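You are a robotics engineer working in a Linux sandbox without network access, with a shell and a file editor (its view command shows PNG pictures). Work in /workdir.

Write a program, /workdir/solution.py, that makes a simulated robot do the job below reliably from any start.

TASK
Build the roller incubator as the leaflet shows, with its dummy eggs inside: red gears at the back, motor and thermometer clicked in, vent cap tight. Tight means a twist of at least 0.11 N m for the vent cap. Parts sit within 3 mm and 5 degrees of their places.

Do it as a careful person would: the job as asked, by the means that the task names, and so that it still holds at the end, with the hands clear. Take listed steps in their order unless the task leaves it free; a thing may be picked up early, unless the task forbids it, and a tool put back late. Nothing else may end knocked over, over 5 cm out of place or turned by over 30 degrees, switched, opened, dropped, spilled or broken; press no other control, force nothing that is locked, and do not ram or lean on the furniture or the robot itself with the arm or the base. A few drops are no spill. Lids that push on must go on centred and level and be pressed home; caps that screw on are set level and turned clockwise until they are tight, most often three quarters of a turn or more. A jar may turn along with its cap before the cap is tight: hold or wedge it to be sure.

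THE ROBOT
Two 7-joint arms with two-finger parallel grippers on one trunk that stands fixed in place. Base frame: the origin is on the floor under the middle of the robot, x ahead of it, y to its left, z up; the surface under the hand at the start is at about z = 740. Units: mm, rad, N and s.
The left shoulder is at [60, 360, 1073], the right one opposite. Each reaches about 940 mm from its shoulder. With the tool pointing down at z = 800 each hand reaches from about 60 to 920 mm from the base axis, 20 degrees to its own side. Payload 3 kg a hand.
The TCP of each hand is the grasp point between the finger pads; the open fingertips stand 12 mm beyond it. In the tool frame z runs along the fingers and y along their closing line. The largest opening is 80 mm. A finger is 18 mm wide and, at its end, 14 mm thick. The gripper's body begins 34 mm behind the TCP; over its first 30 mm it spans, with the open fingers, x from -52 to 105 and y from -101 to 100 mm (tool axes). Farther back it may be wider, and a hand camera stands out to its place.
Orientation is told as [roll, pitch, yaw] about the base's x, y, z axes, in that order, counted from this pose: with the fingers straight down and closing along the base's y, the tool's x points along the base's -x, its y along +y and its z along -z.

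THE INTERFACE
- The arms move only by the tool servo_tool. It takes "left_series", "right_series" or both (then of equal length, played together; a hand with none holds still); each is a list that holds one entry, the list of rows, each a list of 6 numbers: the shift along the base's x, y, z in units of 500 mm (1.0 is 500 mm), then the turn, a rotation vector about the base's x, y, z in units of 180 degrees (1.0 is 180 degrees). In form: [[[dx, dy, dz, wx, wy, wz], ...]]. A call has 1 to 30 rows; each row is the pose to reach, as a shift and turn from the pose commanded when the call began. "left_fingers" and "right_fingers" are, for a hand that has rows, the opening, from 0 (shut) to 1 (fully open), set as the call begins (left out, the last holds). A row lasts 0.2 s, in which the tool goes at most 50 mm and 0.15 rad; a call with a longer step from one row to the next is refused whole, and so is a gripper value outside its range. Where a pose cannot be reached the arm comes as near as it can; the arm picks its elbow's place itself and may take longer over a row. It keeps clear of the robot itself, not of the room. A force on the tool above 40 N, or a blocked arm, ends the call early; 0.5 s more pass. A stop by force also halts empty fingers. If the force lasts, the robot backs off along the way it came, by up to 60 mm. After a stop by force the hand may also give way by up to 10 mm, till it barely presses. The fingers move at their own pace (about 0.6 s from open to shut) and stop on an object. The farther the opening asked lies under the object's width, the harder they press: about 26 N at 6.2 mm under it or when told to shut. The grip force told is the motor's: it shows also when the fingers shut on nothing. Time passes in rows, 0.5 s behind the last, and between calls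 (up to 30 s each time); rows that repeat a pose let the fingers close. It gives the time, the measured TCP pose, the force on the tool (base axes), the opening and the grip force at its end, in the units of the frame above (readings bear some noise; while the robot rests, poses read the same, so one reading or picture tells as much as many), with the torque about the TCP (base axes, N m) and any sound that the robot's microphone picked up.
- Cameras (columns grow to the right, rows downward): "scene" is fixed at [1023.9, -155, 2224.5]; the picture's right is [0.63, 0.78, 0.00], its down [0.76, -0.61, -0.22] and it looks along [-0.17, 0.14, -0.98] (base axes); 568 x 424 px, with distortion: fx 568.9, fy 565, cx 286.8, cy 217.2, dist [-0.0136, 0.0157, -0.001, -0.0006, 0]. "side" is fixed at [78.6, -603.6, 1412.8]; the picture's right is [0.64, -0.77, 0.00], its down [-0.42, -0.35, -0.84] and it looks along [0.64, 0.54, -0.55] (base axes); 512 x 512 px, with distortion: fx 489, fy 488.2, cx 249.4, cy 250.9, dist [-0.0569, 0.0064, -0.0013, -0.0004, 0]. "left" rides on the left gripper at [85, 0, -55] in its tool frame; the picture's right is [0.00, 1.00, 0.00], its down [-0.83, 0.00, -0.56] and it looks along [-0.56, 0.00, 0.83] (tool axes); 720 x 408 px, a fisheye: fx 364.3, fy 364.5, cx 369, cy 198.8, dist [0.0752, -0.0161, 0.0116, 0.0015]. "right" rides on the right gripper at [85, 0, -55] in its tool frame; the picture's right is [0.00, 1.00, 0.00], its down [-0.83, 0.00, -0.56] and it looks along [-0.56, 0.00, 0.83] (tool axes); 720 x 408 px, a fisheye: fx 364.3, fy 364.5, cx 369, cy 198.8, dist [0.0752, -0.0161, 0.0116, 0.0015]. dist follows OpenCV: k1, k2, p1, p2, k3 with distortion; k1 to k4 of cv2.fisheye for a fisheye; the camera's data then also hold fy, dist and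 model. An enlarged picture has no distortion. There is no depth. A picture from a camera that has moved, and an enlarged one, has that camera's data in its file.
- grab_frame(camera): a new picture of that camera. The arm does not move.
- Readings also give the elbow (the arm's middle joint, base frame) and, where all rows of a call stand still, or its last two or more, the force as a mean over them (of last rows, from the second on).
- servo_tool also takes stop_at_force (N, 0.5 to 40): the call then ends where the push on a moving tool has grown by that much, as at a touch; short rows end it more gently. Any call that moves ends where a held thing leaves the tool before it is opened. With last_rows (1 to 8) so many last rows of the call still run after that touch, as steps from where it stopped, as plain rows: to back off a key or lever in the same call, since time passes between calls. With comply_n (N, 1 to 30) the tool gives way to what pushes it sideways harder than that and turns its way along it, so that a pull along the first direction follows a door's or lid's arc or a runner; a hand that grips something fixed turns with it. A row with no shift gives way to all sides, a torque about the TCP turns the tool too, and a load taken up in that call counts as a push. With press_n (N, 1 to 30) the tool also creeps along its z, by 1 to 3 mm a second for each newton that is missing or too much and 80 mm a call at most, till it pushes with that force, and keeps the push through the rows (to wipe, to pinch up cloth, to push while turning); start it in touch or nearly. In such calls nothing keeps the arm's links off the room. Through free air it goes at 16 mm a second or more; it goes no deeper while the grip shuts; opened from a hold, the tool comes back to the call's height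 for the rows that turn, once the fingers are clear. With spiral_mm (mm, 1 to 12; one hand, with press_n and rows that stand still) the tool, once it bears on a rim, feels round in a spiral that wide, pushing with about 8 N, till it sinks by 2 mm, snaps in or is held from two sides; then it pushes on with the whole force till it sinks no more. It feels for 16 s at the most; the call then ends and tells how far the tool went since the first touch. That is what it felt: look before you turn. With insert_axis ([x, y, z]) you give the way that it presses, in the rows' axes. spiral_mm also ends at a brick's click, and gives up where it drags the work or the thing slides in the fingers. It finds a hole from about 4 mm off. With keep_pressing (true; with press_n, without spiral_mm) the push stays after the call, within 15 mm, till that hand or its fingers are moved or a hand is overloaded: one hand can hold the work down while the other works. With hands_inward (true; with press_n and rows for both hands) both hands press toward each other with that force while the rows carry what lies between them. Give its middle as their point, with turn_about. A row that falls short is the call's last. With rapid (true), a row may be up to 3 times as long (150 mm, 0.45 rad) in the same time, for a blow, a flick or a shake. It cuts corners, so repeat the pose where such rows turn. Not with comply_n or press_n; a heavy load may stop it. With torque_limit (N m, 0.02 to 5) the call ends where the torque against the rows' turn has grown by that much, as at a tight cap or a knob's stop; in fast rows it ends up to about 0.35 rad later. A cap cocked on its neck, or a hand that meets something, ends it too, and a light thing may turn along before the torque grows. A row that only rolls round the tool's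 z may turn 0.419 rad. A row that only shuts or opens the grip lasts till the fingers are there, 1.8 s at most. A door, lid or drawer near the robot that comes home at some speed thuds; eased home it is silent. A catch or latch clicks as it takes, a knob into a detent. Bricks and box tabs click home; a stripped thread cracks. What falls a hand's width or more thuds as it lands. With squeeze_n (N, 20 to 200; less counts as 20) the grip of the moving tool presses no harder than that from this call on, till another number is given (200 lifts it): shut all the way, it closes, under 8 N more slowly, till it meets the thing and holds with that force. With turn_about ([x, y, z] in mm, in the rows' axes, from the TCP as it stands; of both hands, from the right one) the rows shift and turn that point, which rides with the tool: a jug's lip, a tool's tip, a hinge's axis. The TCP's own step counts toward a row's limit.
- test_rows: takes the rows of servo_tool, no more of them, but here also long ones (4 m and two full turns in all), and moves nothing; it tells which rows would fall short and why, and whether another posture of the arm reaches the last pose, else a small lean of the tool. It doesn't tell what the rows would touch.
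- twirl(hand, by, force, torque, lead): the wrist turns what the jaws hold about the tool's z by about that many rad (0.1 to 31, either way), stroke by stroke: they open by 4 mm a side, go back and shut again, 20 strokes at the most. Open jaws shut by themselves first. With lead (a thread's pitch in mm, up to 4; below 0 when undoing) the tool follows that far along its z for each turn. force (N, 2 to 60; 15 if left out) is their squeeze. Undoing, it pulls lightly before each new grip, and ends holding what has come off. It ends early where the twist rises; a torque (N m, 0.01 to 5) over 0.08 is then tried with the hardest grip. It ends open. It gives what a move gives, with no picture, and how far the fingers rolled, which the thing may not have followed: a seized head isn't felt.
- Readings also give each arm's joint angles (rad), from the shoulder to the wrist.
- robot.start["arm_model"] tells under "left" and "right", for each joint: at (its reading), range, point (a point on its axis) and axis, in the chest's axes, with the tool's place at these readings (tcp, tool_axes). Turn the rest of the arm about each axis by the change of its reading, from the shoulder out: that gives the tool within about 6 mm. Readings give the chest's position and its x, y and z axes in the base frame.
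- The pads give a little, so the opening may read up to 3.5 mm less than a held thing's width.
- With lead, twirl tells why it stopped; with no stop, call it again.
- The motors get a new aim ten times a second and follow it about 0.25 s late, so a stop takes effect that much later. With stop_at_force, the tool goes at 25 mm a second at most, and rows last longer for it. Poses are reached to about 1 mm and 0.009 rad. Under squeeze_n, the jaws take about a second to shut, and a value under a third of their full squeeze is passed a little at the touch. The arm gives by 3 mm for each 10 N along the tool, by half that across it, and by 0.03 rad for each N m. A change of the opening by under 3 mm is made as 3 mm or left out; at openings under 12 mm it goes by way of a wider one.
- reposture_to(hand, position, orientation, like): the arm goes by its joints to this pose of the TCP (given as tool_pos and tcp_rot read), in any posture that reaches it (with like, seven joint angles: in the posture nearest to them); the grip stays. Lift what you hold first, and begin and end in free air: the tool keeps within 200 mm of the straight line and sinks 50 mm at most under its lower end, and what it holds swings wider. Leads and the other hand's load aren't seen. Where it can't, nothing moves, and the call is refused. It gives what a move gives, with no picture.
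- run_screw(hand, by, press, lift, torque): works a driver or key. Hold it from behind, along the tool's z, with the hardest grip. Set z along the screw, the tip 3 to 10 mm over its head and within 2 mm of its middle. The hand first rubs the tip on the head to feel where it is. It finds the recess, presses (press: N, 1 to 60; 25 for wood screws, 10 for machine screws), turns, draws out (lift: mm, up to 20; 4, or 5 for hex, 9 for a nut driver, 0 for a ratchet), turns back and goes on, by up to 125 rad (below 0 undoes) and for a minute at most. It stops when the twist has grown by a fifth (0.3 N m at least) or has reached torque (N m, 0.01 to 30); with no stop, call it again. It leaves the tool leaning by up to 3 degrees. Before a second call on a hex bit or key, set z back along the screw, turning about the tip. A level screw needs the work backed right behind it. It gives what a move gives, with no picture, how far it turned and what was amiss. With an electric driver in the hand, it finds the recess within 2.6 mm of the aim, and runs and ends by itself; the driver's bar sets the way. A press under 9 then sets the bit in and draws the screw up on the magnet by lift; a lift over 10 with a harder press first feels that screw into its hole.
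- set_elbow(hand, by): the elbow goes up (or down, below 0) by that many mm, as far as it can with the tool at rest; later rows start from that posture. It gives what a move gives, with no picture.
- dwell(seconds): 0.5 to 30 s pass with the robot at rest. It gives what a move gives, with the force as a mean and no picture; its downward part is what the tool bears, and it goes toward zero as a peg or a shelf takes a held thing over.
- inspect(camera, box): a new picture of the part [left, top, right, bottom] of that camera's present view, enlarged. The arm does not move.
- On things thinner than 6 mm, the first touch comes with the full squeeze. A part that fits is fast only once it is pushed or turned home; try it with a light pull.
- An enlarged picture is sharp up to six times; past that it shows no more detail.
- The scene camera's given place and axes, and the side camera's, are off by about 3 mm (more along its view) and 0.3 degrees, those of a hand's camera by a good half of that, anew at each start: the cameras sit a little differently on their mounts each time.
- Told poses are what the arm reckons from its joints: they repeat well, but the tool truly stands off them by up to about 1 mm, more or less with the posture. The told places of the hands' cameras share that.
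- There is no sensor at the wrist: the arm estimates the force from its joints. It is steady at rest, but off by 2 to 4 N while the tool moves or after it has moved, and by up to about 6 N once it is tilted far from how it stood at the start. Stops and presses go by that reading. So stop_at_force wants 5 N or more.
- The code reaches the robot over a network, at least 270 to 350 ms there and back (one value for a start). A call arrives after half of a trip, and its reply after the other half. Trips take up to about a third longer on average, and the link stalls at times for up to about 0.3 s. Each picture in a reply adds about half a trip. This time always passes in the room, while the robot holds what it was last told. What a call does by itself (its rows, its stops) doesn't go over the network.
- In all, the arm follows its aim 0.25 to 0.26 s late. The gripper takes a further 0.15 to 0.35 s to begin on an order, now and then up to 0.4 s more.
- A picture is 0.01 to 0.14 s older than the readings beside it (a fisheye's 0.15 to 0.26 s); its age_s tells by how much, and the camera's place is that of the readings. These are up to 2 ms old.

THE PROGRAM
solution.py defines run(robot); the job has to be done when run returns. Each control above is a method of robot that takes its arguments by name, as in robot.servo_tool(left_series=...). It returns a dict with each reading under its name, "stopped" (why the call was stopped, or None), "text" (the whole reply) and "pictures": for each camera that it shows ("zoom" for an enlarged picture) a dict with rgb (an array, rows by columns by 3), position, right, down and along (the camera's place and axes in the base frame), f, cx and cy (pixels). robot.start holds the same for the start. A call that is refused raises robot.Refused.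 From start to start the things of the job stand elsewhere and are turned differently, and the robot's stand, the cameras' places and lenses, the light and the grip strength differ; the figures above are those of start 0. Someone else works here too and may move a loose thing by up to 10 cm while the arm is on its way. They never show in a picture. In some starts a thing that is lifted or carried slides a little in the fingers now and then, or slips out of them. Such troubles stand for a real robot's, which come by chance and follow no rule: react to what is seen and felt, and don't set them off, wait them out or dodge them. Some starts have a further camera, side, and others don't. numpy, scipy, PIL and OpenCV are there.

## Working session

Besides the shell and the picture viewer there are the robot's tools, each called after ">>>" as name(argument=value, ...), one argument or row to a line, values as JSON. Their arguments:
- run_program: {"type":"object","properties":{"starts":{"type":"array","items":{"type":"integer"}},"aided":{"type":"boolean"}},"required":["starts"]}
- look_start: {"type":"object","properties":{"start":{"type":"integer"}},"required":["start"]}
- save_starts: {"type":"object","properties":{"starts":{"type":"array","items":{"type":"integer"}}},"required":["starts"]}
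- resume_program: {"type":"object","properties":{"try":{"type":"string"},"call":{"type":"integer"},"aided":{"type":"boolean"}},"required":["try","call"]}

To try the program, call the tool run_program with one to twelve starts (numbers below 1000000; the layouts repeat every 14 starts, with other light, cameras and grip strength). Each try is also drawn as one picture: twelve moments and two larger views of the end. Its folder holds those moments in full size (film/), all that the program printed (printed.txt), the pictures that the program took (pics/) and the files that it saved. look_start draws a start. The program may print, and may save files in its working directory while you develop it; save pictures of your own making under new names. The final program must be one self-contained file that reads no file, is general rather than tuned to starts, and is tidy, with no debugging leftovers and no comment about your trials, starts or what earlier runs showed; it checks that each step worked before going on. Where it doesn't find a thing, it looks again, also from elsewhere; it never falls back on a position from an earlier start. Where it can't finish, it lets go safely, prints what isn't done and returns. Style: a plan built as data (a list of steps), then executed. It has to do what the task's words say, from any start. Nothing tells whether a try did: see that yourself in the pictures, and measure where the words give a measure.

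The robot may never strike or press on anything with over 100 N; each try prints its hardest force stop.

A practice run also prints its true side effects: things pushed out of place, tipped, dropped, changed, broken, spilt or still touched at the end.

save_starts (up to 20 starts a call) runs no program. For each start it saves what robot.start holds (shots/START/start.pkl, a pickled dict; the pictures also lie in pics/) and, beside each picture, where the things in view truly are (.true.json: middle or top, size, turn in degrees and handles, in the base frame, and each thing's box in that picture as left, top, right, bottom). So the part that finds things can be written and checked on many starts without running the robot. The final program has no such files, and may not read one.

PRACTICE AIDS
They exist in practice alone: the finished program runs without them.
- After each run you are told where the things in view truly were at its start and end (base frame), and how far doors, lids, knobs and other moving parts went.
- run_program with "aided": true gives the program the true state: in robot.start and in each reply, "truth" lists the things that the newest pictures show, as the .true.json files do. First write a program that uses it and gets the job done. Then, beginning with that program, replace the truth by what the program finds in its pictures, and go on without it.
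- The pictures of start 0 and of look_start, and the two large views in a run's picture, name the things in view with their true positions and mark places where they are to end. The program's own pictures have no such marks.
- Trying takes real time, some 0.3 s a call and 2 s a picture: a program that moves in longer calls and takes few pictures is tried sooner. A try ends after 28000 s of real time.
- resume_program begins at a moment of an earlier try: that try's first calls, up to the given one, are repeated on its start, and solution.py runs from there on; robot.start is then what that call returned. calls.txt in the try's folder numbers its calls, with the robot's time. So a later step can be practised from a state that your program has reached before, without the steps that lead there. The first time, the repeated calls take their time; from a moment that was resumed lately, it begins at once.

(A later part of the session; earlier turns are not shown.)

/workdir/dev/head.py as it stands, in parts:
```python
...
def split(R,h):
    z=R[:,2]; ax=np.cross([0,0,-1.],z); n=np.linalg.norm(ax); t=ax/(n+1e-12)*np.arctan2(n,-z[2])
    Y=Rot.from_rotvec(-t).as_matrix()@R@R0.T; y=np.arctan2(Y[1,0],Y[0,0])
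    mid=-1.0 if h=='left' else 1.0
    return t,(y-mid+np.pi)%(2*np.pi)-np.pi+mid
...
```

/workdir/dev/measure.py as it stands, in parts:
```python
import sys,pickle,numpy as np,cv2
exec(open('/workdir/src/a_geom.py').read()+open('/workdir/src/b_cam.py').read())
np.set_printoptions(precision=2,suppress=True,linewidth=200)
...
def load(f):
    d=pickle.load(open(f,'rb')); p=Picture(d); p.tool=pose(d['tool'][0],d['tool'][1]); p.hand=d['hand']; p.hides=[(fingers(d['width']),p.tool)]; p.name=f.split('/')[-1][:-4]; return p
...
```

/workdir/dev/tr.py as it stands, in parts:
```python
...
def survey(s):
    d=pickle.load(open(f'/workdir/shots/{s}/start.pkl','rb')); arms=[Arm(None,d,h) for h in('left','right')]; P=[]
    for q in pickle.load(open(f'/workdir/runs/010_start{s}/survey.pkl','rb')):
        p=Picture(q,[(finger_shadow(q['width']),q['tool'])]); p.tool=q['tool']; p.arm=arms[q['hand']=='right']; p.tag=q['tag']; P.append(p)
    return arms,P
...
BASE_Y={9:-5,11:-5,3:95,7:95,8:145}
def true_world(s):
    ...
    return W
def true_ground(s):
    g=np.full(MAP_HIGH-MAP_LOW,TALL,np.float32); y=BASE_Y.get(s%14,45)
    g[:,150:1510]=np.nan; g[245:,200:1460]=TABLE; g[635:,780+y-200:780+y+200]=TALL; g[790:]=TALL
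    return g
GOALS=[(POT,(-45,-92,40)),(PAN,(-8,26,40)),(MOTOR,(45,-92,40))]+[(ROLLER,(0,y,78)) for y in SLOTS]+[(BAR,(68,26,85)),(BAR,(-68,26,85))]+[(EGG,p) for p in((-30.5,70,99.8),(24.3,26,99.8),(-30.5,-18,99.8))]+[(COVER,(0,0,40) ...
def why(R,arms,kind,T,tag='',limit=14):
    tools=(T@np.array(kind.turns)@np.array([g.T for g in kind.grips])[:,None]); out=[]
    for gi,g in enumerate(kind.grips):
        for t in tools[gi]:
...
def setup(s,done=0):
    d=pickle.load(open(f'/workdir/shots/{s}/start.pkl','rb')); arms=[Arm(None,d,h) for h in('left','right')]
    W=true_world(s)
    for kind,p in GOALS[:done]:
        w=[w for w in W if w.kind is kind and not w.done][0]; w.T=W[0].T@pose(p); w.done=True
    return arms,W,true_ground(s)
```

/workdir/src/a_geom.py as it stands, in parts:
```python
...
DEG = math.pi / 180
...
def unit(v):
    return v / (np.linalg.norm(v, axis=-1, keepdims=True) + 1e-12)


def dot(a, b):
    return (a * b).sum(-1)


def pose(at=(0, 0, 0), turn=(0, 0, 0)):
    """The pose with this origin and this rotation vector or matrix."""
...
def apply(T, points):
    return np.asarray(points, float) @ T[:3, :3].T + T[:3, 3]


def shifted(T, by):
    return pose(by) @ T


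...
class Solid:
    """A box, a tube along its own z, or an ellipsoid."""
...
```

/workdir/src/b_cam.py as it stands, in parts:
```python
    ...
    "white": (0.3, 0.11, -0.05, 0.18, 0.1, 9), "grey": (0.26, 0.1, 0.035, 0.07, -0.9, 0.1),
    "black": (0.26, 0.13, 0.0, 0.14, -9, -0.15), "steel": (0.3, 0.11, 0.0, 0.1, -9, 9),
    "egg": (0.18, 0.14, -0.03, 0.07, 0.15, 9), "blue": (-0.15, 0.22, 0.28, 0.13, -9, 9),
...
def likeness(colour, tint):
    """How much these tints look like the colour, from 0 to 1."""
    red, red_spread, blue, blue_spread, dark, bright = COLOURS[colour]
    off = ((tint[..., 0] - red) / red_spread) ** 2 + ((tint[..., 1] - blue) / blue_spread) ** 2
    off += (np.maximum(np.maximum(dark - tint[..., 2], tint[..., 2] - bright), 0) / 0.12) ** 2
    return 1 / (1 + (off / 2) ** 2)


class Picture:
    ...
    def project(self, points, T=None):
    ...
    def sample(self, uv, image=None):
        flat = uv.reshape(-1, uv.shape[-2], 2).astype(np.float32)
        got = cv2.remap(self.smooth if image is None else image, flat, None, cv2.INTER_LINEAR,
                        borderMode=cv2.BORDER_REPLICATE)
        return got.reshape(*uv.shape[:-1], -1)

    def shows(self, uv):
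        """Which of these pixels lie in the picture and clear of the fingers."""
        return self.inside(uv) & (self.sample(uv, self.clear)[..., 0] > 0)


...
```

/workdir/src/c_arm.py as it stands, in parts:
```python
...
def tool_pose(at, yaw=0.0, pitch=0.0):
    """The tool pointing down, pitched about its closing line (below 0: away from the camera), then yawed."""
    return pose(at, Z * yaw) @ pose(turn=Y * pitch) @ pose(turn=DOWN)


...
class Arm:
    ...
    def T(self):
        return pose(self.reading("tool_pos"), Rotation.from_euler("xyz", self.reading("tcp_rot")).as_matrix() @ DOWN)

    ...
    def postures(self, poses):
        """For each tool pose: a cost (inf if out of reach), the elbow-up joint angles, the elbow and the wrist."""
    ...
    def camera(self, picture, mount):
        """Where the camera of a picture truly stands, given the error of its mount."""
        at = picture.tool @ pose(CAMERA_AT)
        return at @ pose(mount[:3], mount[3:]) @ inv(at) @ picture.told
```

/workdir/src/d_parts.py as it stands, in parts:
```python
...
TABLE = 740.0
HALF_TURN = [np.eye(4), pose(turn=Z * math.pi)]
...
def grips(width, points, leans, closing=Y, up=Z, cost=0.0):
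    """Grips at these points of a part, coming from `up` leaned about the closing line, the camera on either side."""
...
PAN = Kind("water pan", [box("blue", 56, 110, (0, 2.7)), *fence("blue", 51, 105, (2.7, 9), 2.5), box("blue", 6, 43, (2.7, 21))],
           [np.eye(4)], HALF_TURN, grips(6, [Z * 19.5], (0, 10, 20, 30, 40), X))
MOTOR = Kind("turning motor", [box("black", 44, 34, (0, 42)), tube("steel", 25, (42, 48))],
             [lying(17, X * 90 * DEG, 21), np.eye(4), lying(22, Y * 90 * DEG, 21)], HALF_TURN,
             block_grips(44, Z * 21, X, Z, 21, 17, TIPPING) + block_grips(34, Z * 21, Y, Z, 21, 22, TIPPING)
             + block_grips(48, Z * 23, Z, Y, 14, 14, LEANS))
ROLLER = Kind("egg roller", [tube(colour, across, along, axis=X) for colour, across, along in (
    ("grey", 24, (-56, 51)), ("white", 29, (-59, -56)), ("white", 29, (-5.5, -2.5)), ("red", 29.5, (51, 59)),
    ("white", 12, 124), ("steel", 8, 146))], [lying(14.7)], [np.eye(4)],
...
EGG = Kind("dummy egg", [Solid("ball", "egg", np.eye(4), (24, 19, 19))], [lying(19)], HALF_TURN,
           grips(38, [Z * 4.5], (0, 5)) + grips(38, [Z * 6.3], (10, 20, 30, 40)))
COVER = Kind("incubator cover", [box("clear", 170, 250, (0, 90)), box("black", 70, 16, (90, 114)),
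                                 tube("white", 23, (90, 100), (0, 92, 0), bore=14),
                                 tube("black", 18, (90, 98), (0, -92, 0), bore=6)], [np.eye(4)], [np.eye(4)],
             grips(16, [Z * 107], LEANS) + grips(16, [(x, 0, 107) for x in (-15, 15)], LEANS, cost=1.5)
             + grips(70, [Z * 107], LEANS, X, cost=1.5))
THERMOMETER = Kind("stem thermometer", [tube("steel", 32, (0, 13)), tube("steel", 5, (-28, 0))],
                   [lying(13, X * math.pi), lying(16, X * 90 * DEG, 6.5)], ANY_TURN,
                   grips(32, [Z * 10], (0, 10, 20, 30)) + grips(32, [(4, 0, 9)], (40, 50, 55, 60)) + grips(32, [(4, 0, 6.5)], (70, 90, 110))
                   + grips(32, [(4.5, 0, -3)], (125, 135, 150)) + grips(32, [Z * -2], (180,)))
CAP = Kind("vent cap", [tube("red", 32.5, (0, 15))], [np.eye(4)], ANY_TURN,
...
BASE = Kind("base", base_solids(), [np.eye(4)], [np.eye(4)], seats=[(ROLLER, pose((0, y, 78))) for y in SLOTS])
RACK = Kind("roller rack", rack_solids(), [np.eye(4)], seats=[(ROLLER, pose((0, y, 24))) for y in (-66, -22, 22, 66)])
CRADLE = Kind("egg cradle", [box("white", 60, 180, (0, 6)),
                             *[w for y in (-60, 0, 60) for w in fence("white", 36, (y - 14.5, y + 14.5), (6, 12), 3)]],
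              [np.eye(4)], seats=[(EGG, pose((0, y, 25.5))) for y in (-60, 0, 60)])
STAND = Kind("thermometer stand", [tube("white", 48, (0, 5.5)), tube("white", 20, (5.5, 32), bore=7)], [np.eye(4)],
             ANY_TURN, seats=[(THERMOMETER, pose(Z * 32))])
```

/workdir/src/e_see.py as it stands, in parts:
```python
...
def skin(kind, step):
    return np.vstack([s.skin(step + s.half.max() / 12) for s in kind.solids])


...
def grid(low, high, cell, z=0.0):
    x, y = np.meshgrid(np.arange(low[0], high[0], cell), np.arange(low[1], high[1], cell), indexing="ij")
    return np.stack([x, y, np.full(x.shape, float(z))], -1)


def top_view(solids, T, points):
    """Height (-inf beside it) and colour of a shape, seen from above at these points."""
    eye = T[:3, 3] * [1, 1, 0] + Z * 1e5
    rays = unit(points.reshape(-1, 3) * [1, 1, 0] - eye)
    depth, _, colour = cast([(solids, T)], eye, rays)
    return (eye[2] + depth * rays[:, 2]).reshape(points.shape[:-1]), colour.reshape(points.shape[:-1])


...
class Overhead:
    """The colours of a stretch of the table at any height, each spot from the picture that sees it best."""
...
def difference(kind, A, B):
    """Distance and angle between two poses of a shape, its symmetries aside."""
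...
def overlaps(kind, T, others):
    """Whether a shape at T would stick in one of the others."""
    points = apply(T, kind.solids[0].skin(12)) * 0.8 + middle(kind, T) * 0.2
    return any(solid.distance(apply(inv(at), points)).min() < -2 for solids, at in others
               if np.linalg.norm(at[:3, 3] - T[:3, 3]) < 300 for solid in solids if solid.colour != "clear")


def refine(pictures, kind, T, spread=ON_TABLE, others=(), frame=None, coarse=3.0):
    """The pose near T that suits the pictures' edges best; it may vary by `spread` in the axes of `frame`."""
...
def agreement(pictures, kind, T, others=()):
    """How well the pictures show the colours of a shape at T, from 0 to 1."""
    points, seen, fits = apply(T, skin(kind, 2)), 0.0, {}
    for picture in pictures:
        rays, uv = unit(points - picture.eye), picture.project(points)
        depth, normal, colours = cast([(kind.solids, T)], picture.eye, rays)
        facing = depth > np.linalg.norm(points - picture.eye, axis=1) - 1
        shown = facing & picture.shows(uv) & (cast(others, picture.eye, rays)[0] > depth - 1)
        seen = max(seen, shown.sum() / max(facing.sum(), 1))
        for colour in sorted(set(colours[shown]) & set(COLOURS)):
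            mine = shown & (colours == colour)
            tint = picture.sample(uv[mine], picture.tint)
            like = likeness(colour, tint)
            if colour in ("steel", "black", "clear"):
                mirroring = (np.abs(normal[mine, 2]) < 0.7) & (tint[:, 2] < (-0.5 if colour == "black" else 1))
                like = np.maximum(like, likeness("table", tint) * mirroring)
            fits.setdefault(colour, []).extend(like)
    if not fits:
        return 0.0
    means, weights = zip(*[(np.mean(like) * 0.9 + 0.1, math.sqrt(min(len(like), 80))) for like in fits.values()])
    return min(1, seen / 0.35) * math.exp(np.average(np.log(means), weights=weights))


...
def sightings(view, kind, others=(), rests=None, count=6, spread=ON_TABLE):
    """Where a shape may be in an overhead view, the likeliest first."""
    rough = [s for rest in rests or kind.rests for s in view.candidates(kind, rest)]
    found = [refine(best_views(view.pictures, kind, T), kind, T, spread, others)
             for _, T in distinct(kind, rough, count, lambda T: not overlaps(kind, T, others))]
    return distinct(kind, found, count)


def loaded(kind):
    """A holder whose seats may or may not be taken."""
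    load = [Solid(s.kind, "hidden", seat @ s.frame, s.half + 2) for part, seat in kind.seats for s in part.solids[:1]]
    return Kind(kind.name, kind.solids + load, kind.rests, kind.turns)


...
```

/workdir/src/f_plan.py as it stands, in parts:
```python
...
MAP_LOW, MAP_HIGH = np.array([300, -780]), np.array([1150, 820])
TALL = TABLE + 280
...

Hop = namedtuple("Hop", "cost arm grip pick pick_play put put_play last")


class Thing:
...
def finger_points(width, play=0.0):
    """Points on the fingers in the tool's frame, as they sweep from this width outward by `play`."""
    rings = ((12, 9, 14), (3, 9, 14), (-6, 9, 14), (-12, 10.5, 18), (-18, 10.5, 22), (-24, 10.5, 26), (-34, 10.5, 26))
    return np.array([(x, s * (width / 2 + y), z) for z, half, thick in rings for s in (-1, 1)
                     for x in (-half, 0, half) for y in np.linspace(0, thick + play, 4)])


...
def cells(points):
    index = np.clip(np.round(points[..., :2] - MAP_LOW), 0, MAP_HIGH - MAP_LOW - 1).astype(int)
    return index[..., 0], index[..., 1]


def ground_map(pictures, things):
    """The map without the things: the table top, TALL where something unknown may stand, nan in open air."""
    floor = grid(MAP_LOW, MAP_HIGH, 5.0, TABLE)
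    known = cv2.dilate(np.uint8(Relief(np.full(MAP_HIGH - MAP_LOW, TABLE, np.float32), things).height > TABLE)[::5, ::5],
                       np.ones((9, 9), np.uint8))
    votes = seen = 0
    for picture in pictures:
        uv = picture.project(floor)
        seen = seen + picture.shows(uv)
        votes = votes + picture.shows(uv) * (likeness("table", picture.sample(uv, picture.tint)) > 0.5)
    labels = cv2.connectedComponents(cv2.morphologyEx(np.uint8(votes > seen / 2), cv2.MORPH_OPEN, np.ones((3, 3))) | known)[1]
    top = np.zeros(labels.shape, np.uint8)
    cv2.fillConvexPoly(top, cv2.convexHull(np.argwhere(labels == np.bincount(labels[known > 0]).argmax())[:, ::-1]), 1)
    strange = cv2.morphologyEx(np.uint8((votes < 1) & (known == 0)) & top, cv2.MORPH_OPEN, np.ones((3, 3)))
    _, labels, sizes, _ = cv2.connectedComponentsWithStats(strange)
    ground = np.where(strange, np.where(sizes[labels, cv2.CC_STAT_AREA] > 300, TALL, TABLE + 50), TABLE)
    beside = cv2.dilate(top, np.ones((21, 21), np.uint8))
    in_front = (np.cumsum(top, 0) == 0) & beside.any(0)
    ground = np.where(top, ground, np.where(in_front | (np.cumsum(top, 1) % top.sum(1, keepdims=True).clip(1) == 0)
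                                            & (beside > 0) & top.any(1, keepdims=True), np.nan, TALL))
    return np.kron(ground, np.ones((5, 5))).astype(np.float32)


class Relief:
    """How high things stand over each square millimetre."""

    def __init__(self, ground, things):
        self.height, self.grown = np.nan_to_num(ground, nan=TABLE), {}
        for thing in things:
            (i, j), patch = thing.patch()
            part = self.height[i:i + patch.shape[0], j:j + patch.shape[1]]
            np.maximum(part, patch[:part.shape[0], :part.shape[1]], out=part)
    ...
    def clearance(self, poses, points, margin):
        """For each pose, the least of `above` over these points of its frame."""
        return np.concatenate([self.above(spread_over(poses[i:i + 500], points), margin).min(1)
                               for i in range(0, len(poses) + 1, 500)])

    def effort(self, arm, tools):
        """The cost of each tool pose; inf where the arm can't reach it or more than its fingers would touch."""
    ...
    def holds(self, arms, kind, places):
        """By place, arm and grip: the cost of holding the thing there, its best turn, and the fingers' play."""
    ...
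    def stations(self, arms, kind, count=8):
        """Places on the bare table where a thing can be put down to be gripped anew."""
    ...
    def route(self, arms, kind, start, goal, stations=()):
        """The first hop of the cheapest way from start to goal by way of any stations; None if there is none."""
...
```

View /tmp/f2.png

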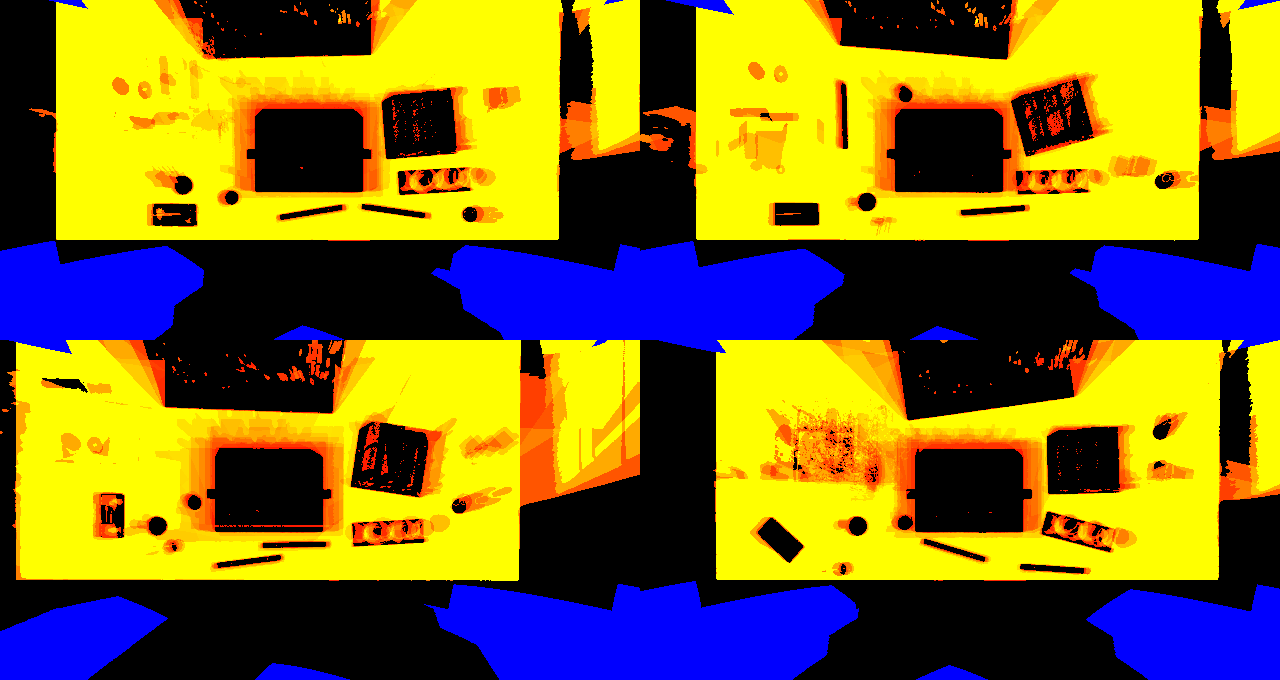

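View /tmp/f3.png

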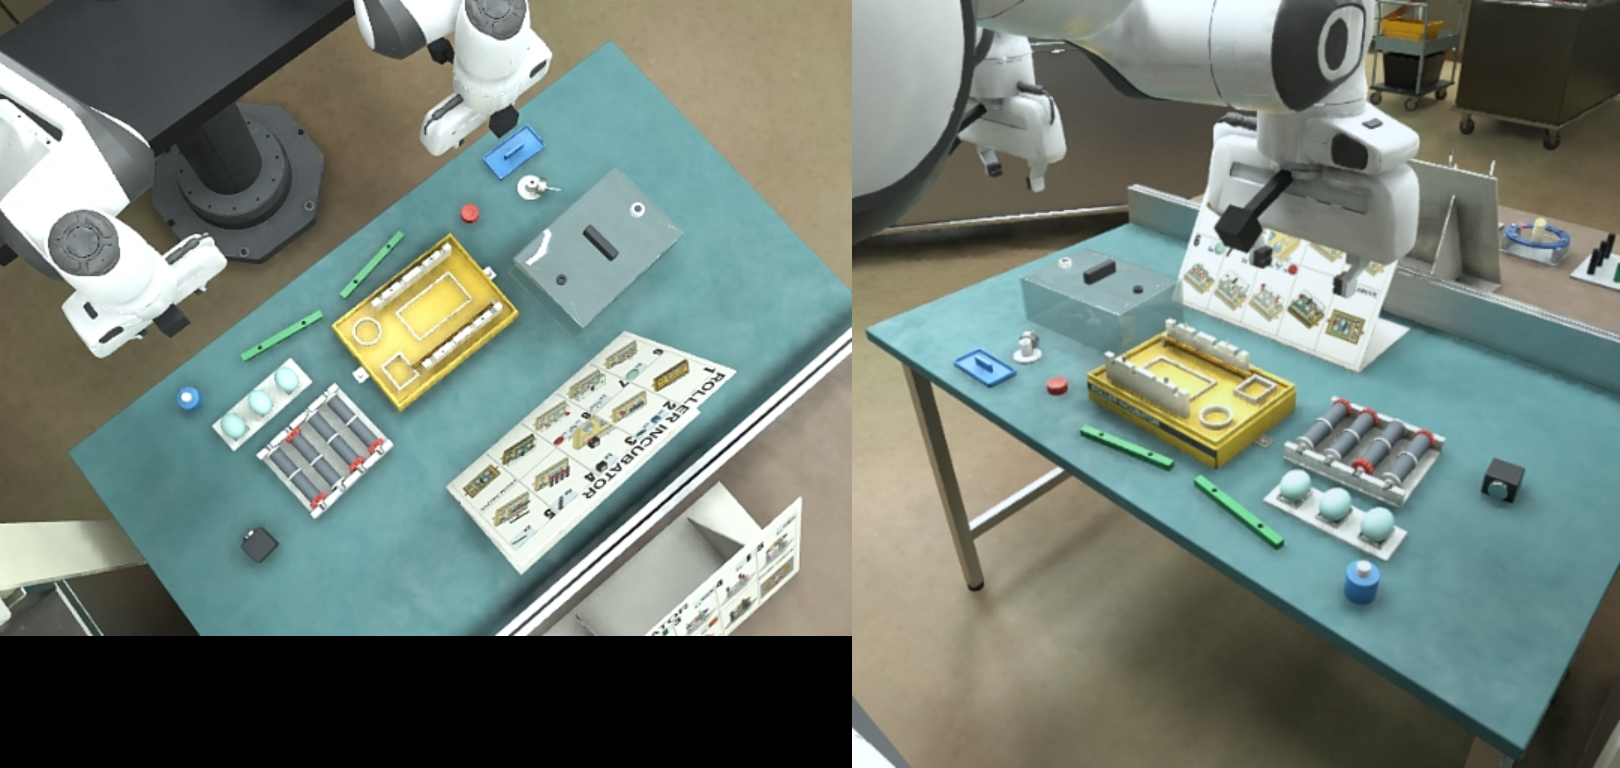

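```bash
cd /workdir; export OMP_NUM_THREADS=1 OPENBLAS_NUM_THREADS=1; python3 - <<'E'
p='/workdir/src/f_plan.py'; s=open(p).read()
a=s.index('def ground_map'); b=s.index('class Relief')
s=s[:a]+'''def ground_map(pictures, things):
    """The map without the things: the table top, nan in the open air round it, and rising where it is hidden."""
    floor, votes = grid(MAP_LOW, MAP_HIGH, 5.0, TABLE), 0
    for picture in pictures:
        uv = picture.project(floor)
        votes = votes + picture.shows(uv) * np.where(likeness("table", picture.sample(uv, picture.tint)) > 0.5, 1.5, -1)
    known = np.uint8(Relief(np.full(MAP_HIGH - MAP_LOW, TABLE, np.float32), things).height > TABLE)[::5, ::5]
    top = cv2.morphologyEx(np.uint8(votes > 0) | known, cv2.MORPH_OPEN, np.ones((3, 3)))
    labels = cv2.connectedComponents(top)[1]
    top = labels == np.bincount(labels[top > 0]).argmax()
    right, left = np.median([np.flatnonzero(row)[[0, -1]] for row in top if row.any()], 0).astype(int)
    behind = np.arange(len(top))[:, None] >= np.median(top.argmax(0)[right:left]) + 1
    hidden = cv2.morphologyEx(np.uint8(behind & ~top & (cv2.dilate(known, np.ones((15, 15))) == 0)), cv2.MORPH_OPEN, np.ones((3, 3)))
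    ground = np.where(behind, np.minimum(TABLE + hidden * (10 + 20 * np.cumsum(hidden, 0, dtype=int)), TALL), np.nan)
    outside = np.maximum(right - np.arange(top.shape[1]), np.arange(top.shape[1]) - left)
    ground[:, outside > -3], ground[:, outside > 10] = np.nan, TALL
    return np.kron(ground, np.ones((5, 5))).astype(np.float32)


'''+s[b:]
s+='''
    def can_hold(self, arms, kind, T):
        return bool(np.isfinite(self.holds(arms, kind, [T])[0]).any())

    def drag(self, arms, kind, T):
        """How to slide a thing, with shut fingertips on its top, to where it can be gripped; or None."""
        points = apply(T, skin(kind, 6))
        room = min(self.room[cells(points)].min() - 1.5, 3)
        ways = [apply(pose(turn=Z * a * DEG), X * far) for a in range(0, 360, 15) for far in (20, 40, 70, 100, 140)]
        ways = [way for way in ways if room > 0 and self.room[cells(points + np.linspace(0, way, 15)[:, None])].min() >= room]
        if not ways:
            return None
        ease = self.holds(arms, kind, [shifted(T, way) for way in ways])[0].min((1, 2)) + np.linalg.norm(ways, axis=1) / 40
        spots = grid(points.min(0), points.max(0), np.ptp(points, axis=0).max() / 16).reshape(-1, 3)
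        around = spots[:, None] + [(0, 0, 0), (4, 0, 0), (-4, 0, 0), (0, 4, 0), (0, -4, 0)]
        heights = top_view(kind.solids, T, around)[0]
        spots[:, 2] = heights[:, 0]
        spots = spots[(heights.min(1) > heights.max(1) - 1) & (heights[:, 0] > TABLE)]
        tips = [tool_pose((0, 0, 0), yaw * DEG, lean * DEG) @ pose((9 * np.sign(lean), 0, -12))
                for yaw in range(0, 360, 20) for lean in (0, -10, 10, -20, 20, -30, 30, -40, 40)]
        tools = np.array([shifted(tip, spot) for spot in spots for tip in tips]).reshape(-1, 4, 4)
        own = Relief(np.full_like(self.height, TABLE), [Thing(kind, T)])
        tools = tools[own.clearance(tools, finger_points(0), 1) > -1]
        best = None
        for arm in arms:
            start = tools[np.isfinite(arm.postures(tools)[0])]
            start = start[np.isfinite(own.effort(arm, start) + self.effort(arm, start))]
            for k in np.argsort(ease)[:min(12, np.isfinite(ease).sum())]:
                lever = apply(pose(-points.mean(0)), start[:, :3, 3]) * [1, 1, 0]
                cost = ease[k] + np.abs(lever @ np.cross(Z, unit(ways[k]))) / 8 + np.linalg.norm(lever, axis=1) / 30
                for share in (0, 0.5, 1):
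                    moved = pose(ways[k] * share) @ start
                    cost += self.effort(arm, moved) / 2 + np.where(self.clearance(moved, finger_points(0), 3) > 2, 0, np.inf)
                if len(cost) and cost.min() < (best.cost if best else np.inf):
                    best = Drag(cost.min(), arm, start[cost.argmin()], ways[k])
        return best
'''
s=s.replace('''put put_play last")
''','''put put_play last")
Drag = namedtuple("Drag", "cost arm tool way")
''')
open(p,'w').write(s)
p='/workdir/src/d_parts.py'; s=open(p).read()
s=s.replace('''grips(6, [Z * 19.5], (0, 10, 20, 30, 40), X))''','''grips(6, [Z * 19.5], (0, 10, 20, 30, 40), X)
           + grips(43, [Z * 20.5], (0, 10, 20, 30), cost=1))''')
s=s.replace('''+ grips(32, [(4.5, 0, -3)], (125, 135, 150)) + grips(32, [Z * -2], (180,)))''','''+ grips(5, [(3, 0, -18)], (120, 125, 150)))''')
s=s.replace('''grips(38, [Z * 4.5], (0, 5)) + grips(38, [Z * 6.3], (10, 20, 30, 40)))''','''[grip for width, turn in ((38, 0), (40.7, 30), (40.7, -30), (45.7, 60), (45.7, -60), (48, 90))
            for z, leans in ((4.5, (0, 5)), (6.3, (10, 20, 30, 40)))
            for grip in grips(width, [Z * z], leans, apply(pose(turn=Z * turn * DEG), Y), cost=abs(turn) / 20)])''')
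open(p,'w').write(s)
p='/workdir/dev/tr.py'; s=open(p).read()
a=s.index('def true_ground'); b=s.index('GOALS=')
s=s[:a]+'''def true_ground(s):
    import os
    if os.path.exists(f'/workdir/runs/010_start{s}'):
        arms,P=survey(s); return ground_map(P,true_world(s))
    g=np.full(MAP_HIGH-MAP_LOW,TALL,np.float32); y=BASE_Y.get(s%14,45)+780
    g[:,y-675:y+690]=np.nan; g[255:,y-610:y+625]=TABLE; g[670:,y-190:y+240]=np.minimum(TALL,TABLE+30+4*np.arange(180))[:,None]
    return g
'''+s[b:]
open(p,'w').write(s)
E
cat > /tmp/p1.py <<'E'
exec(open('/workdir/dev/tr.py').read())
ln=lambda T:f'{math.copysign(math.acos(min(1,-T[2,2])),-T[2,0])/DEG:.0f}'.replace('-0','0')
for s in map(int,sys.argv[1:]):
    arms,W,G=setup(s); line=f'{s}:'; t0=time.time()
    for kind,p in GOALS:
        goal=W[0].T@pose(p); C=[w for w in W if w.kind is kind and not w.done]
        line+=' | '+kind.name.split()[-1][:3]
        for it in range(5):
            hops=[]
            for w in C:
                R=Relief(G,[x for x in W if x is not w]); h=R.route(arms,kind,w.T,goal)
                if h: hops.append((h,w))
            if not hops or min(h.cost for h,w in hops)>10:
                for w in C:
                    R=Relief(G,[x for x in W if x is not w]); h=R.route(arms,kind,w.T,goal,R.stations(arms,kind))
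                    if h: hops.append((h,w))
            if not hops:
                w=C[0]; R=Relief(G,[x for x in W if x is not w]); t=time.time()
                d=None if R.can_hold(arms,kind,w.T) else R.drag(arms,kind,w.T)
                if d: line+=f' DRAG({d.arm.name[0]}{ln(d.tool)} {d.way[:2].round()} {time.time()-t:.0f}s)'; w.T=shifted(w.T,d.way); continue
                line+=f' FAIL{int(R.can_hold(arms,kind,w.T))}{int(R.can_hold(arms,kind,goal))}'; break
            h,w=min(hops,key=lambda x:x[0].cost); C=[w]
            line+=f' {h.arm.name[0]}{ln(w.T@h.pick@h.grip.T)}'+f'>{ln(h.put@h.grip.T)}'*(kind in(MOTOR,THERMOMETER))+f'[{h.cost:.0f}]'*bool(h.cost>7)
            w.T=h.put
            if h.last: break
        w.T=goal; w.done=True
    print(line,f'{time.time()-t0:.0f}s',flush=True)
E
(python3 /tmp/p1.py 0 1 2 3 4 5 6 > /tmp/a.txt 2>&1 &  python3 /tmp/p1.py 7 8 9 10 11 12 13 > /tmp/b.txt 2>&1; wait); cat /tmp/a.txt /tmp/b.txt
```

```text
0: | pot r0 | pan l0 | mot r35>-55 | rol r10 | rol r10 | rol r10[9] r-20 | rol FAIL01 | bar l-30 | bar DRAG(r0 [-26.  97.] 2s) l-20 | egg r10 | egg r20 | egg r5 | cov l10 | the l-30>-30[10] l-50>40 | cap l0 7s
1: | pot r0 | pan l10 | mot r0>0[9] r-55>35 | rol r10 | rol r10 | rol r10[9] r-20 | rol FAIL01 | bar FAIL01 | bar r10 | egg r20 | egg r-20 | egg r10 | cov l0 | the r-50>40 | cap FAIL01 9s
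2: | pot r0 | pan l0 | mot r-30>-30[11] r-55>35 | rol r10 | rol r10 | rol r10[9] r-20 | rol FAIL01 | bar DRAG(l0 [ 0. 20.] 3s) l-20 | bar DRAG(r0 [-10. -39.] 3s) l0 | egg r20 | egg r20 | egg r10[9] r5 | cov l20 | the FAIL11 | cap l0 15s
3: | pot r0 | pan l0 | mot DRAG(r30 [-70.   0.] 3s) r20>20[10] r-50>40 | rol r10 | rol r10 | rol r0[8] l0 | rol r0[10] l0 | bar l-40 | bar r0 | egg l20 | egg l30[8] | egg r10 | cov l40[11] l0 | the FAIL11 | cap l0 11s
4: | pot r0 | pan l0 | mot r-50>40 | rol r10 | rol r10 | rol r10[9] r-20 | rol FAIL01 | bar FAIL01 | bar DRAG(l0 [-26. -97.] 2s) l-30 | egg r20 | egg r-20 | egg r5 | cov l0 | the FAIL11 | cap l0 8s
5: | pot r0 | pan l0 | mot r0>0[9] r-55>35 | rol r10 | rol r10 | rol r0[8] l0 | rol FAIL01 | bar l-30 | bar l10 | egg r20 | egg r20 | egg r10 | cov DRAG(l30 [-68. -18.] 5s) l-30[8] l0 | the FAIL11 | cap l0 12s
6: | pot r0 | pan l0 | mot r35>-55[7] | rol r10 | rol r10 | rol r10 | rol r10[9] l-10 | bar l-30[7] | bar FAIL01 | egg r20 | egg r20 | egg r5 | cov l30[10] l0 | the FAIL11 | cap l30[8] l0 5s
7: | pot r0 | pan l0 | mot r35>-55 | rol r10 | rol r10 | rol r10[10] r-20 | rol r10[15] l30[11] l0 | bar l-30 | bar l0 | egg l20 | egg l20 | egg r10 | cov l40 | the FAIL11 | cap l0 7s
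8: | pot r10 | pan l0 | mot r35>-55[9] l-20>-20 | rol r20 | rol r20[10] l-10 | rol r10[9] l0 | rol r-10[11] l0 | bar DRAG(l0 [-10.  39.] 2s) l-30 | bar DRAG(l-20 [-35. -61.] 2s) l-10 | egg l5 | egg l20 | egg r-30 | cov l30 | the FAIL11 | cap l0 15s
9: | pot r0 | pan l0 | mot r35>-55 | rol r10 | rol r10 | rol r10 | rol r10[9] r-20 | bar l20[13] l30 | bar DRAG(l0 [35. 61.] 4s) l-20 | egg r-20 | egg r20 | egg r10 | cov l10 | the FAIL11 | cap l0 8s
10: | pot r0 | pan l0 | mot r20>20[9] r-55>35 | rol r10 | rol r10 | rol r10[9] r-20 | rol r-30[13] r-20 | bar l-40[7] | bar DRAG(r0 [-20.   0.] 2s) r-40 | egg r10 | egg l20 | egg r5 | cov l10 | the FAIL11 | cap l0 9s
11: | pot r-30 | pan l0 | mot r0>0[8] r-50>40 | rol r10 | rol r10 | rol r10 | rol r20[9] l0 | bar l0[11] l-30 | bar DRAG(l0 [-26.  97.] 1s) l20 | egg r10 | egg r-20 | egg r0 | cov l10 | the FAIL11 | cap l30[9] l0 7s
12: | pot r0 | pan l0 | mot r10>10[9] r-55>35 | rol r10 | rol r10 | rol r10 | rol r0[9] l20 | bar l10[9] l-30 | bar DRAG(l0 [-18.  68.] 2s) l-40 | egg r20 | egg r20 | egg r5 | cov l10 | the FAIL11 | cap l-15[8] l0 8s
13: | pot r20 | pan l0 | mot r-35>55 | rol r10 | rol r10 | rol r10 | rol r10[9] r-20 | bar l0[9] l-30 | bar DRAG(r-20 [-17.  10.] 2s) l-30 | egg r-20 | egg l20 | egg r5 | cov l20[8] l10 | the FAIL11 | cap l0 7s
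```

```bash
cd /workdir; export OMP_NUM_THREADS=1 OPENBLAS_NUM_THREADS=1; cat > /tmp/t4.py <<'E'
exec(open('/workdir/dev/tr.py').read())
cal=pickle.load(open('/workdir/dev/cal.pkl','rb')); ims=[]
for s,c in ((0,(705,372,760)),(1,(585,203,756)),(2,(564,337,756)),(4,(673,362,756)),(0,(884,-411,757)),(2,(919,-384,757)),(4,(770,-447,757)),(11,(807,-468,757))):
    arms,P=survey(s); c=np.array([c],float)
    for a,m in zip(arms,cal[s][1]): a.mount=m
    for p in P: p.T=p.arm.camera(p,p.arm.mount)
    Q=sorted([p for p in P if p.shows(p.project(c))[0]],key=lambda p:np.linalg.norm(p.eye-c))[:3]; row=[]
    for p in (Q*3)[:3]:
        u,v=p.project(c)[0]; row.append(cv2.resize(cv2.getRectSubPix(p.rgb,(90,90),(float(u),float(v)))[:,:,::-1],(270,270),interpolation=cv2.INTER_CUBIC))
    ims.append(np.hstack(row))
cv2.imwrite('/tmp/t4.png',np.hstack([np.vstack(ims[:4]),np.vstack(ims[4:])]))
E
python3 /tmp/t4.py
```

```text
(no output)
```

View /tmp/t4.png

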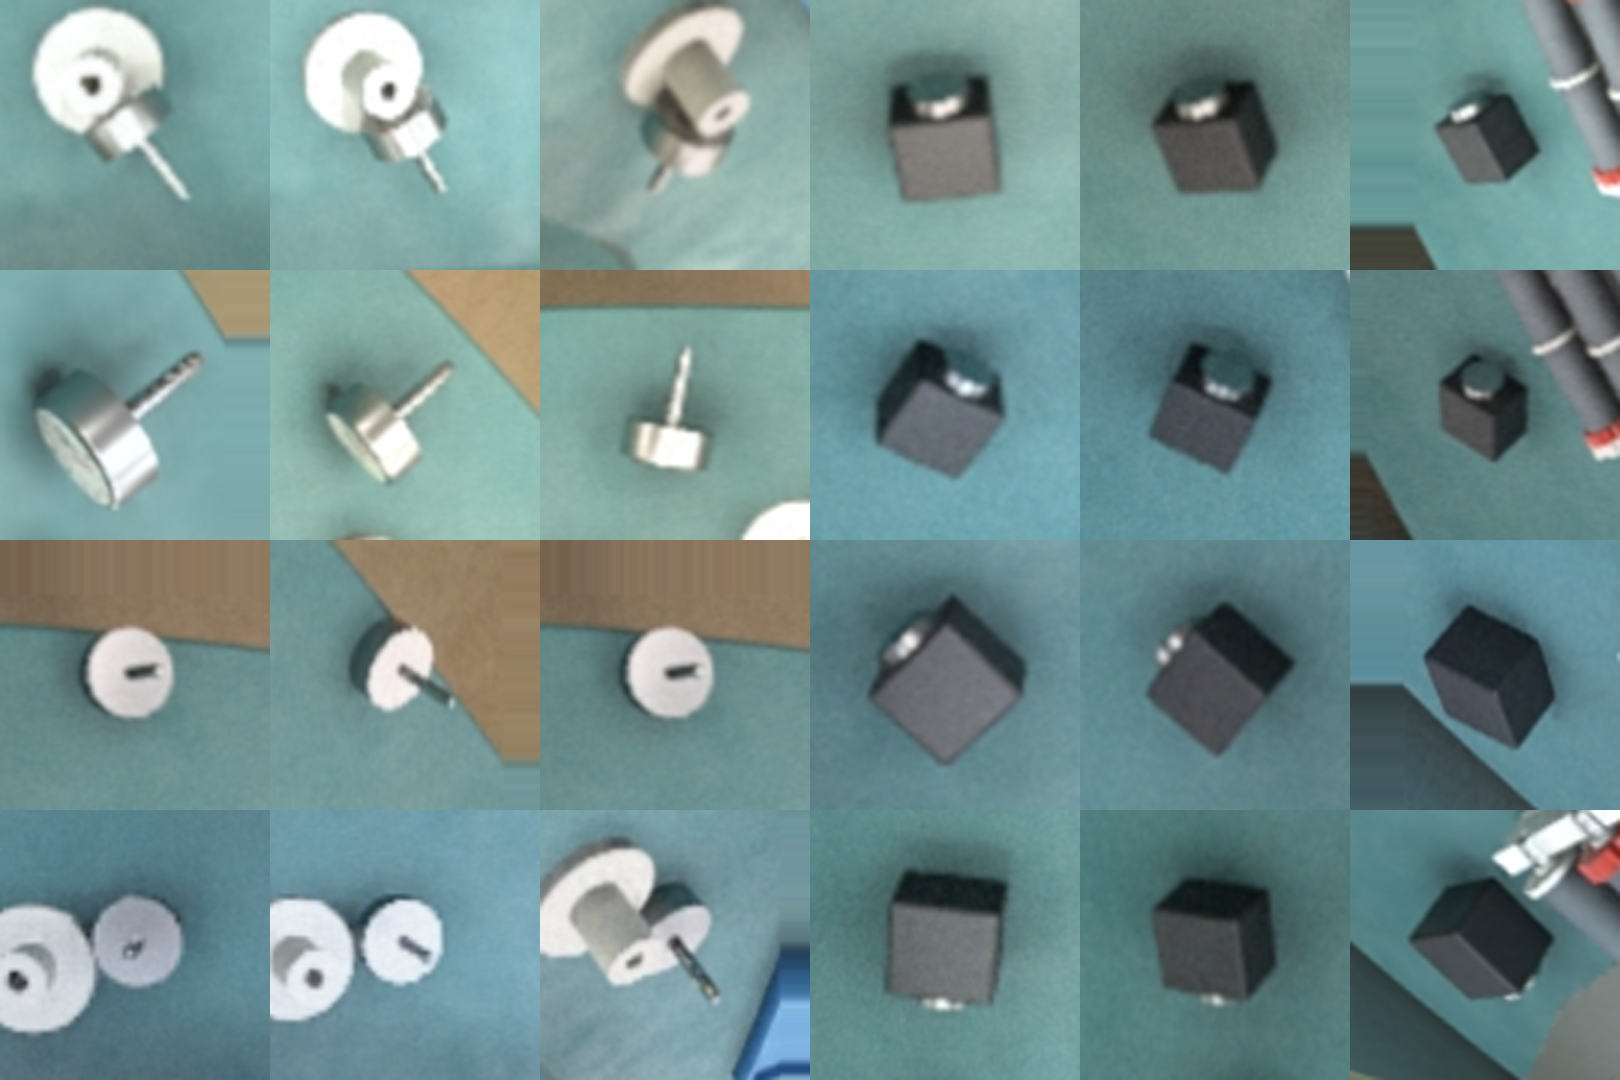

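```bash
cd /workdir; export OMP_NUM_THREADS=1 OPENBLAS_NUM_THREADS=1; python3 - <<'E'
def sub(p,*pairs):
    p='/workdir/'+p; s=open(p).read()
    for a,b in pairs:
        assert s.count(a)==1,(p,a,s.count(a)); s=s.replace(a,b)
    open(p,'w').write(s)
open('/workdir/dev/sub.py','w').write('''def sub(p,*pairs):
    p='/workdir/'+p; s=open(p).read()
    for a,b in pairs:
        assert s.count(a)==1,(p,a,s.count(a)); s=s.replace(a,b)
    open(p,'w').write(s)
''')
sub('src/a_geom.py',('''solid.colour
    return depth''','''solid.colour
    mirrors_table = rays[:, 2] - 2 * dot(rays, normal) * normal[:, 2] < 0.3
    colour[mirrors_table & (colour == "steel")] = "mirror"
    return depth'''))
sub('src/b_cam.py',('"steel": (0.3, 0.11, 0.0, 0.1, -9, 9)','"steel": (0.3, 0.13, 0.0, 0.1, -0.3, 9)'))
sub('src/e_see.py',('if colour in ("steel", "black", "clear"):','if colour in ("black", "clear"):'),
('''    """A holder whose seats may or may not be taken."""
    load = [Solid(s.kind, "hidden", seat @ s.frame, s.half + 2) for part, seat in kind.seats for s in part.solids[:1]]
''','''    """A holder with its seats taken, whichever way round."""
    load = [Solid(s.kind, s.colour, seat @ s.frame, s.half) for part, seat in kind.seats for s in part.solids[:1]]
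    load += [Solid(s.kind, "hidden", seat @ turn @ s.frame, s.half + 1)
             for part, seat in kind.seats for s in part.solids[1:] for turn in HALF_TURN]
'''))
sub('src/d_parts.py',('("grey", 24, (-56, 51))','("grey", 24, 112)'))
E
cat > /tmp/t3.py <<'E'
exec(open('/workdir/dev/tr.py').read())
cal=pickle.load(open('/workdir/dev/cal.pkl','rb'))
for s in map(int,[a for a in sys.argv[1:] if a.isdigit()]):
    arms,P=survey(s)
    for a,m in zip(arms,cal[s][1]): a.mount=m
    for p in P: p.T=p.arm.camera(p,p.arm.mount)
    th=[(w.kind,w.T) for w in true_world(s)]; known=[(BASE.solids,cal[s][0])]; V=Overhead(P,(520,-620),(1080,760)); at={}; line=''
    for kind,n in[(COVER,1),(RACK,1),(CRADLE,1),(MOTOR,1),(STAND,1),(THERMOMETER,1)]:
        t=time.time()
        S=sightings(V,loaded(kind) if kind in(RACK,CRADLE) else kind,known,count=10)
        txt=''
        for i,x in enumerate(S[:n+2]):
            e=[difference(kind,x.T,T) for k,T in th if k is kind]; e=min(e) if e else(-1,0)
            txt+=f' {x.score:.2f}'+(f'({x.T[0,3]:.0f},{x.T[1,3]:.0f})' if not 0<=e[0]<40 else f'e{e[0]:.1f},{e[1]/DEG:.0f}')+(' #' if i==n-1 else '')
        known+=[((loaded(kind) if kind in(RACK,CRADLE) else kind).solids,x.T) for x in S[:n]]
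        line+=f'\n  {kind.name[-6:]:7s}{time.time()-t:.1f}s'*(kind in(COVER,MOTOR))+f' || {kind.name[-4:]}'*(kind not in(COVER,MOTOR))+txt
    print(s,line)
E
(python3 /tmp/t3.py 0 1 2 4 > /tmp/a.txt 2>&1 &  python3 /tmp/t3.py 5 8 9 11 > /tmp/b.txt 2>&1; wait); cat /tmp/a.txt /tmp/b.txt
```

```text
0 
   cover 2.9s 0.77e0.5,0 # 0.56e0.7,177 0.42(797,-285) || rack 0.78e0.6,0 # 0.59(826,-184) 0.14(958,364) || adle 0.75e0.3,0 # 0.52e20.4,0 0.52e24.8,0
   motor 2.3s 0.80e1.1,1 # 0.70e2.4,180 0.68e2.4,90 || tand 0.79e0.3,0 # 0.59(692,-314) 0.57(698,-195) || eter 0.49(762,-141) # 0.40(990,173) 0.38(991,90)
1 
   cover 2.9s 0.75e1.3,0 # 0.56e1.3,177 0.53e12.6,8 || rack 0.72e0.4,0 # 0.59(838,-170) 0.45e21.9,0 || adle 0.73e0.8,0 # 0.53e26.6,0 0.52(692,-166)
   motor 2.1s 0.81e0.7,1 # 0.67e1.7,177 0.63e5.3,90 || tand 0.78e1.2,0 # 0.71(689,-279) 0.58(698,-146) || eter 0.45(764,-142) # 0.44(1027,260) 0.43(1020,279)
2 
   cover 2.7s 0.75e1.7,0 # 0.46(858,381) 0.40e6.3,166 || rack 0.74e0.5,0 # 0.41e31.6,1 0.10(853,411) || adle 0.76e0.5,0 # 0.54(705,-249) 0.50e23.8,0
   motor 2.2s 0.80e1.1,1 # 0.71e1.4,180 0.58e1.7,90 || tand 0.82(683,322) # 0.72(699,-256) 0.54(691,-159) || eter 0.87e0.9,0 # 0.54e9.7,90 0.48(761,-145)
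4 
   cover 2.8s 0.80e0.5,0 # 0.57e3.6,179 0.35(764,-261) || rack 0.79e0.4,0 # 0.12(911,437) 0.07(876,453) || adle 0.77e0.5,0 # 0.54e23.2,0 0.53(659,-201)
   motor 2.1s 0.68e1.4,90 # 0.56e0.7,180 0.55e5.2,127 || tand 0.80(683,323) # 0.54(700,-320) 0.51(1019,-176) || eter 0.47(773,-138) # 0.45(982,-164) 0.39(988,93)
5 
   cover 2.9s 0.74e0.6,1 # 0.48e17.5,178 0.46(931,425) || rack 0.79e0.5,0 # 0.05(1007,444) 0.05(965,508) || adle 0.78e0.3,0 # 0.56(703,-290) 0.55e20.2,0
   motor 2.0s 0.81e0.9,0 # 0.63e6.8,90 0.50e4.9,90 || tand 0.82e0.1,0 # 0.75(696,-297) 0.58(710,-162) || eter 0.85e0.2,0 # 0.48e24.4,90 0.42(963,-166)
8 
   cover 2.8s 0.73e0.9,0 # 0.43e36.4,154 0.39(778,-112) || rack 0.78e0.5,0 # 0.56(832,-198) 0.54(846,-111) || adle 0.74e0.6,0 # 0.52(663,-91) 0.51e25.0,0
   motor 2.4s 0.69e0.5,179 # 0.61e1.5,88 0.55e5.3,167 || tand 0.81e0.4,0 # 0.70(664,-217) 0.58(680,-217) || eter 0.87e0.8,0 # 0.54(789,-65) 0.41(675,-57)
9 
   cover 2.9s 0.82e0.2,0 # 0.59e0.6,179 0.54e15.1,10 || rack 0.78e0.2,0 # 0.58(840,-249) 0.33e22.3,63 || adle 0.78e0.1,0 # 0.56(703,-340) 0.52e34.9,0
   motor 2.9s 0.83e0.9,1 # 0.75e1.0,179 0.44(831,-213) || tand 0.83e0.4,0 # 0.72(697,-346) 0.57(785,-241) || eter 0.43(986,-30) # 0.39(993,-215) 0.39(995,-249)
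11 
   cover 2.8s 0.77e0.6,0 # 0.57e0.9,178 0.57e14.1,9 || rack 0.79e0.6,0 # 0.58(836,-243) 0.06(863,367) || adle 0.77e1.0,0 # 0.50(654,-330) 0.08(907,402)
   motor 2.2s 0.81e1.1,0 # 0.67e2.2,90 0.62e8.6,90 || tand 0.82e0.3,0 # 0.50(973,94) 0.49(791,-223) || eter 0.86e0.9,0 # 0.53e9.6,90 0.47(762,-196)
```

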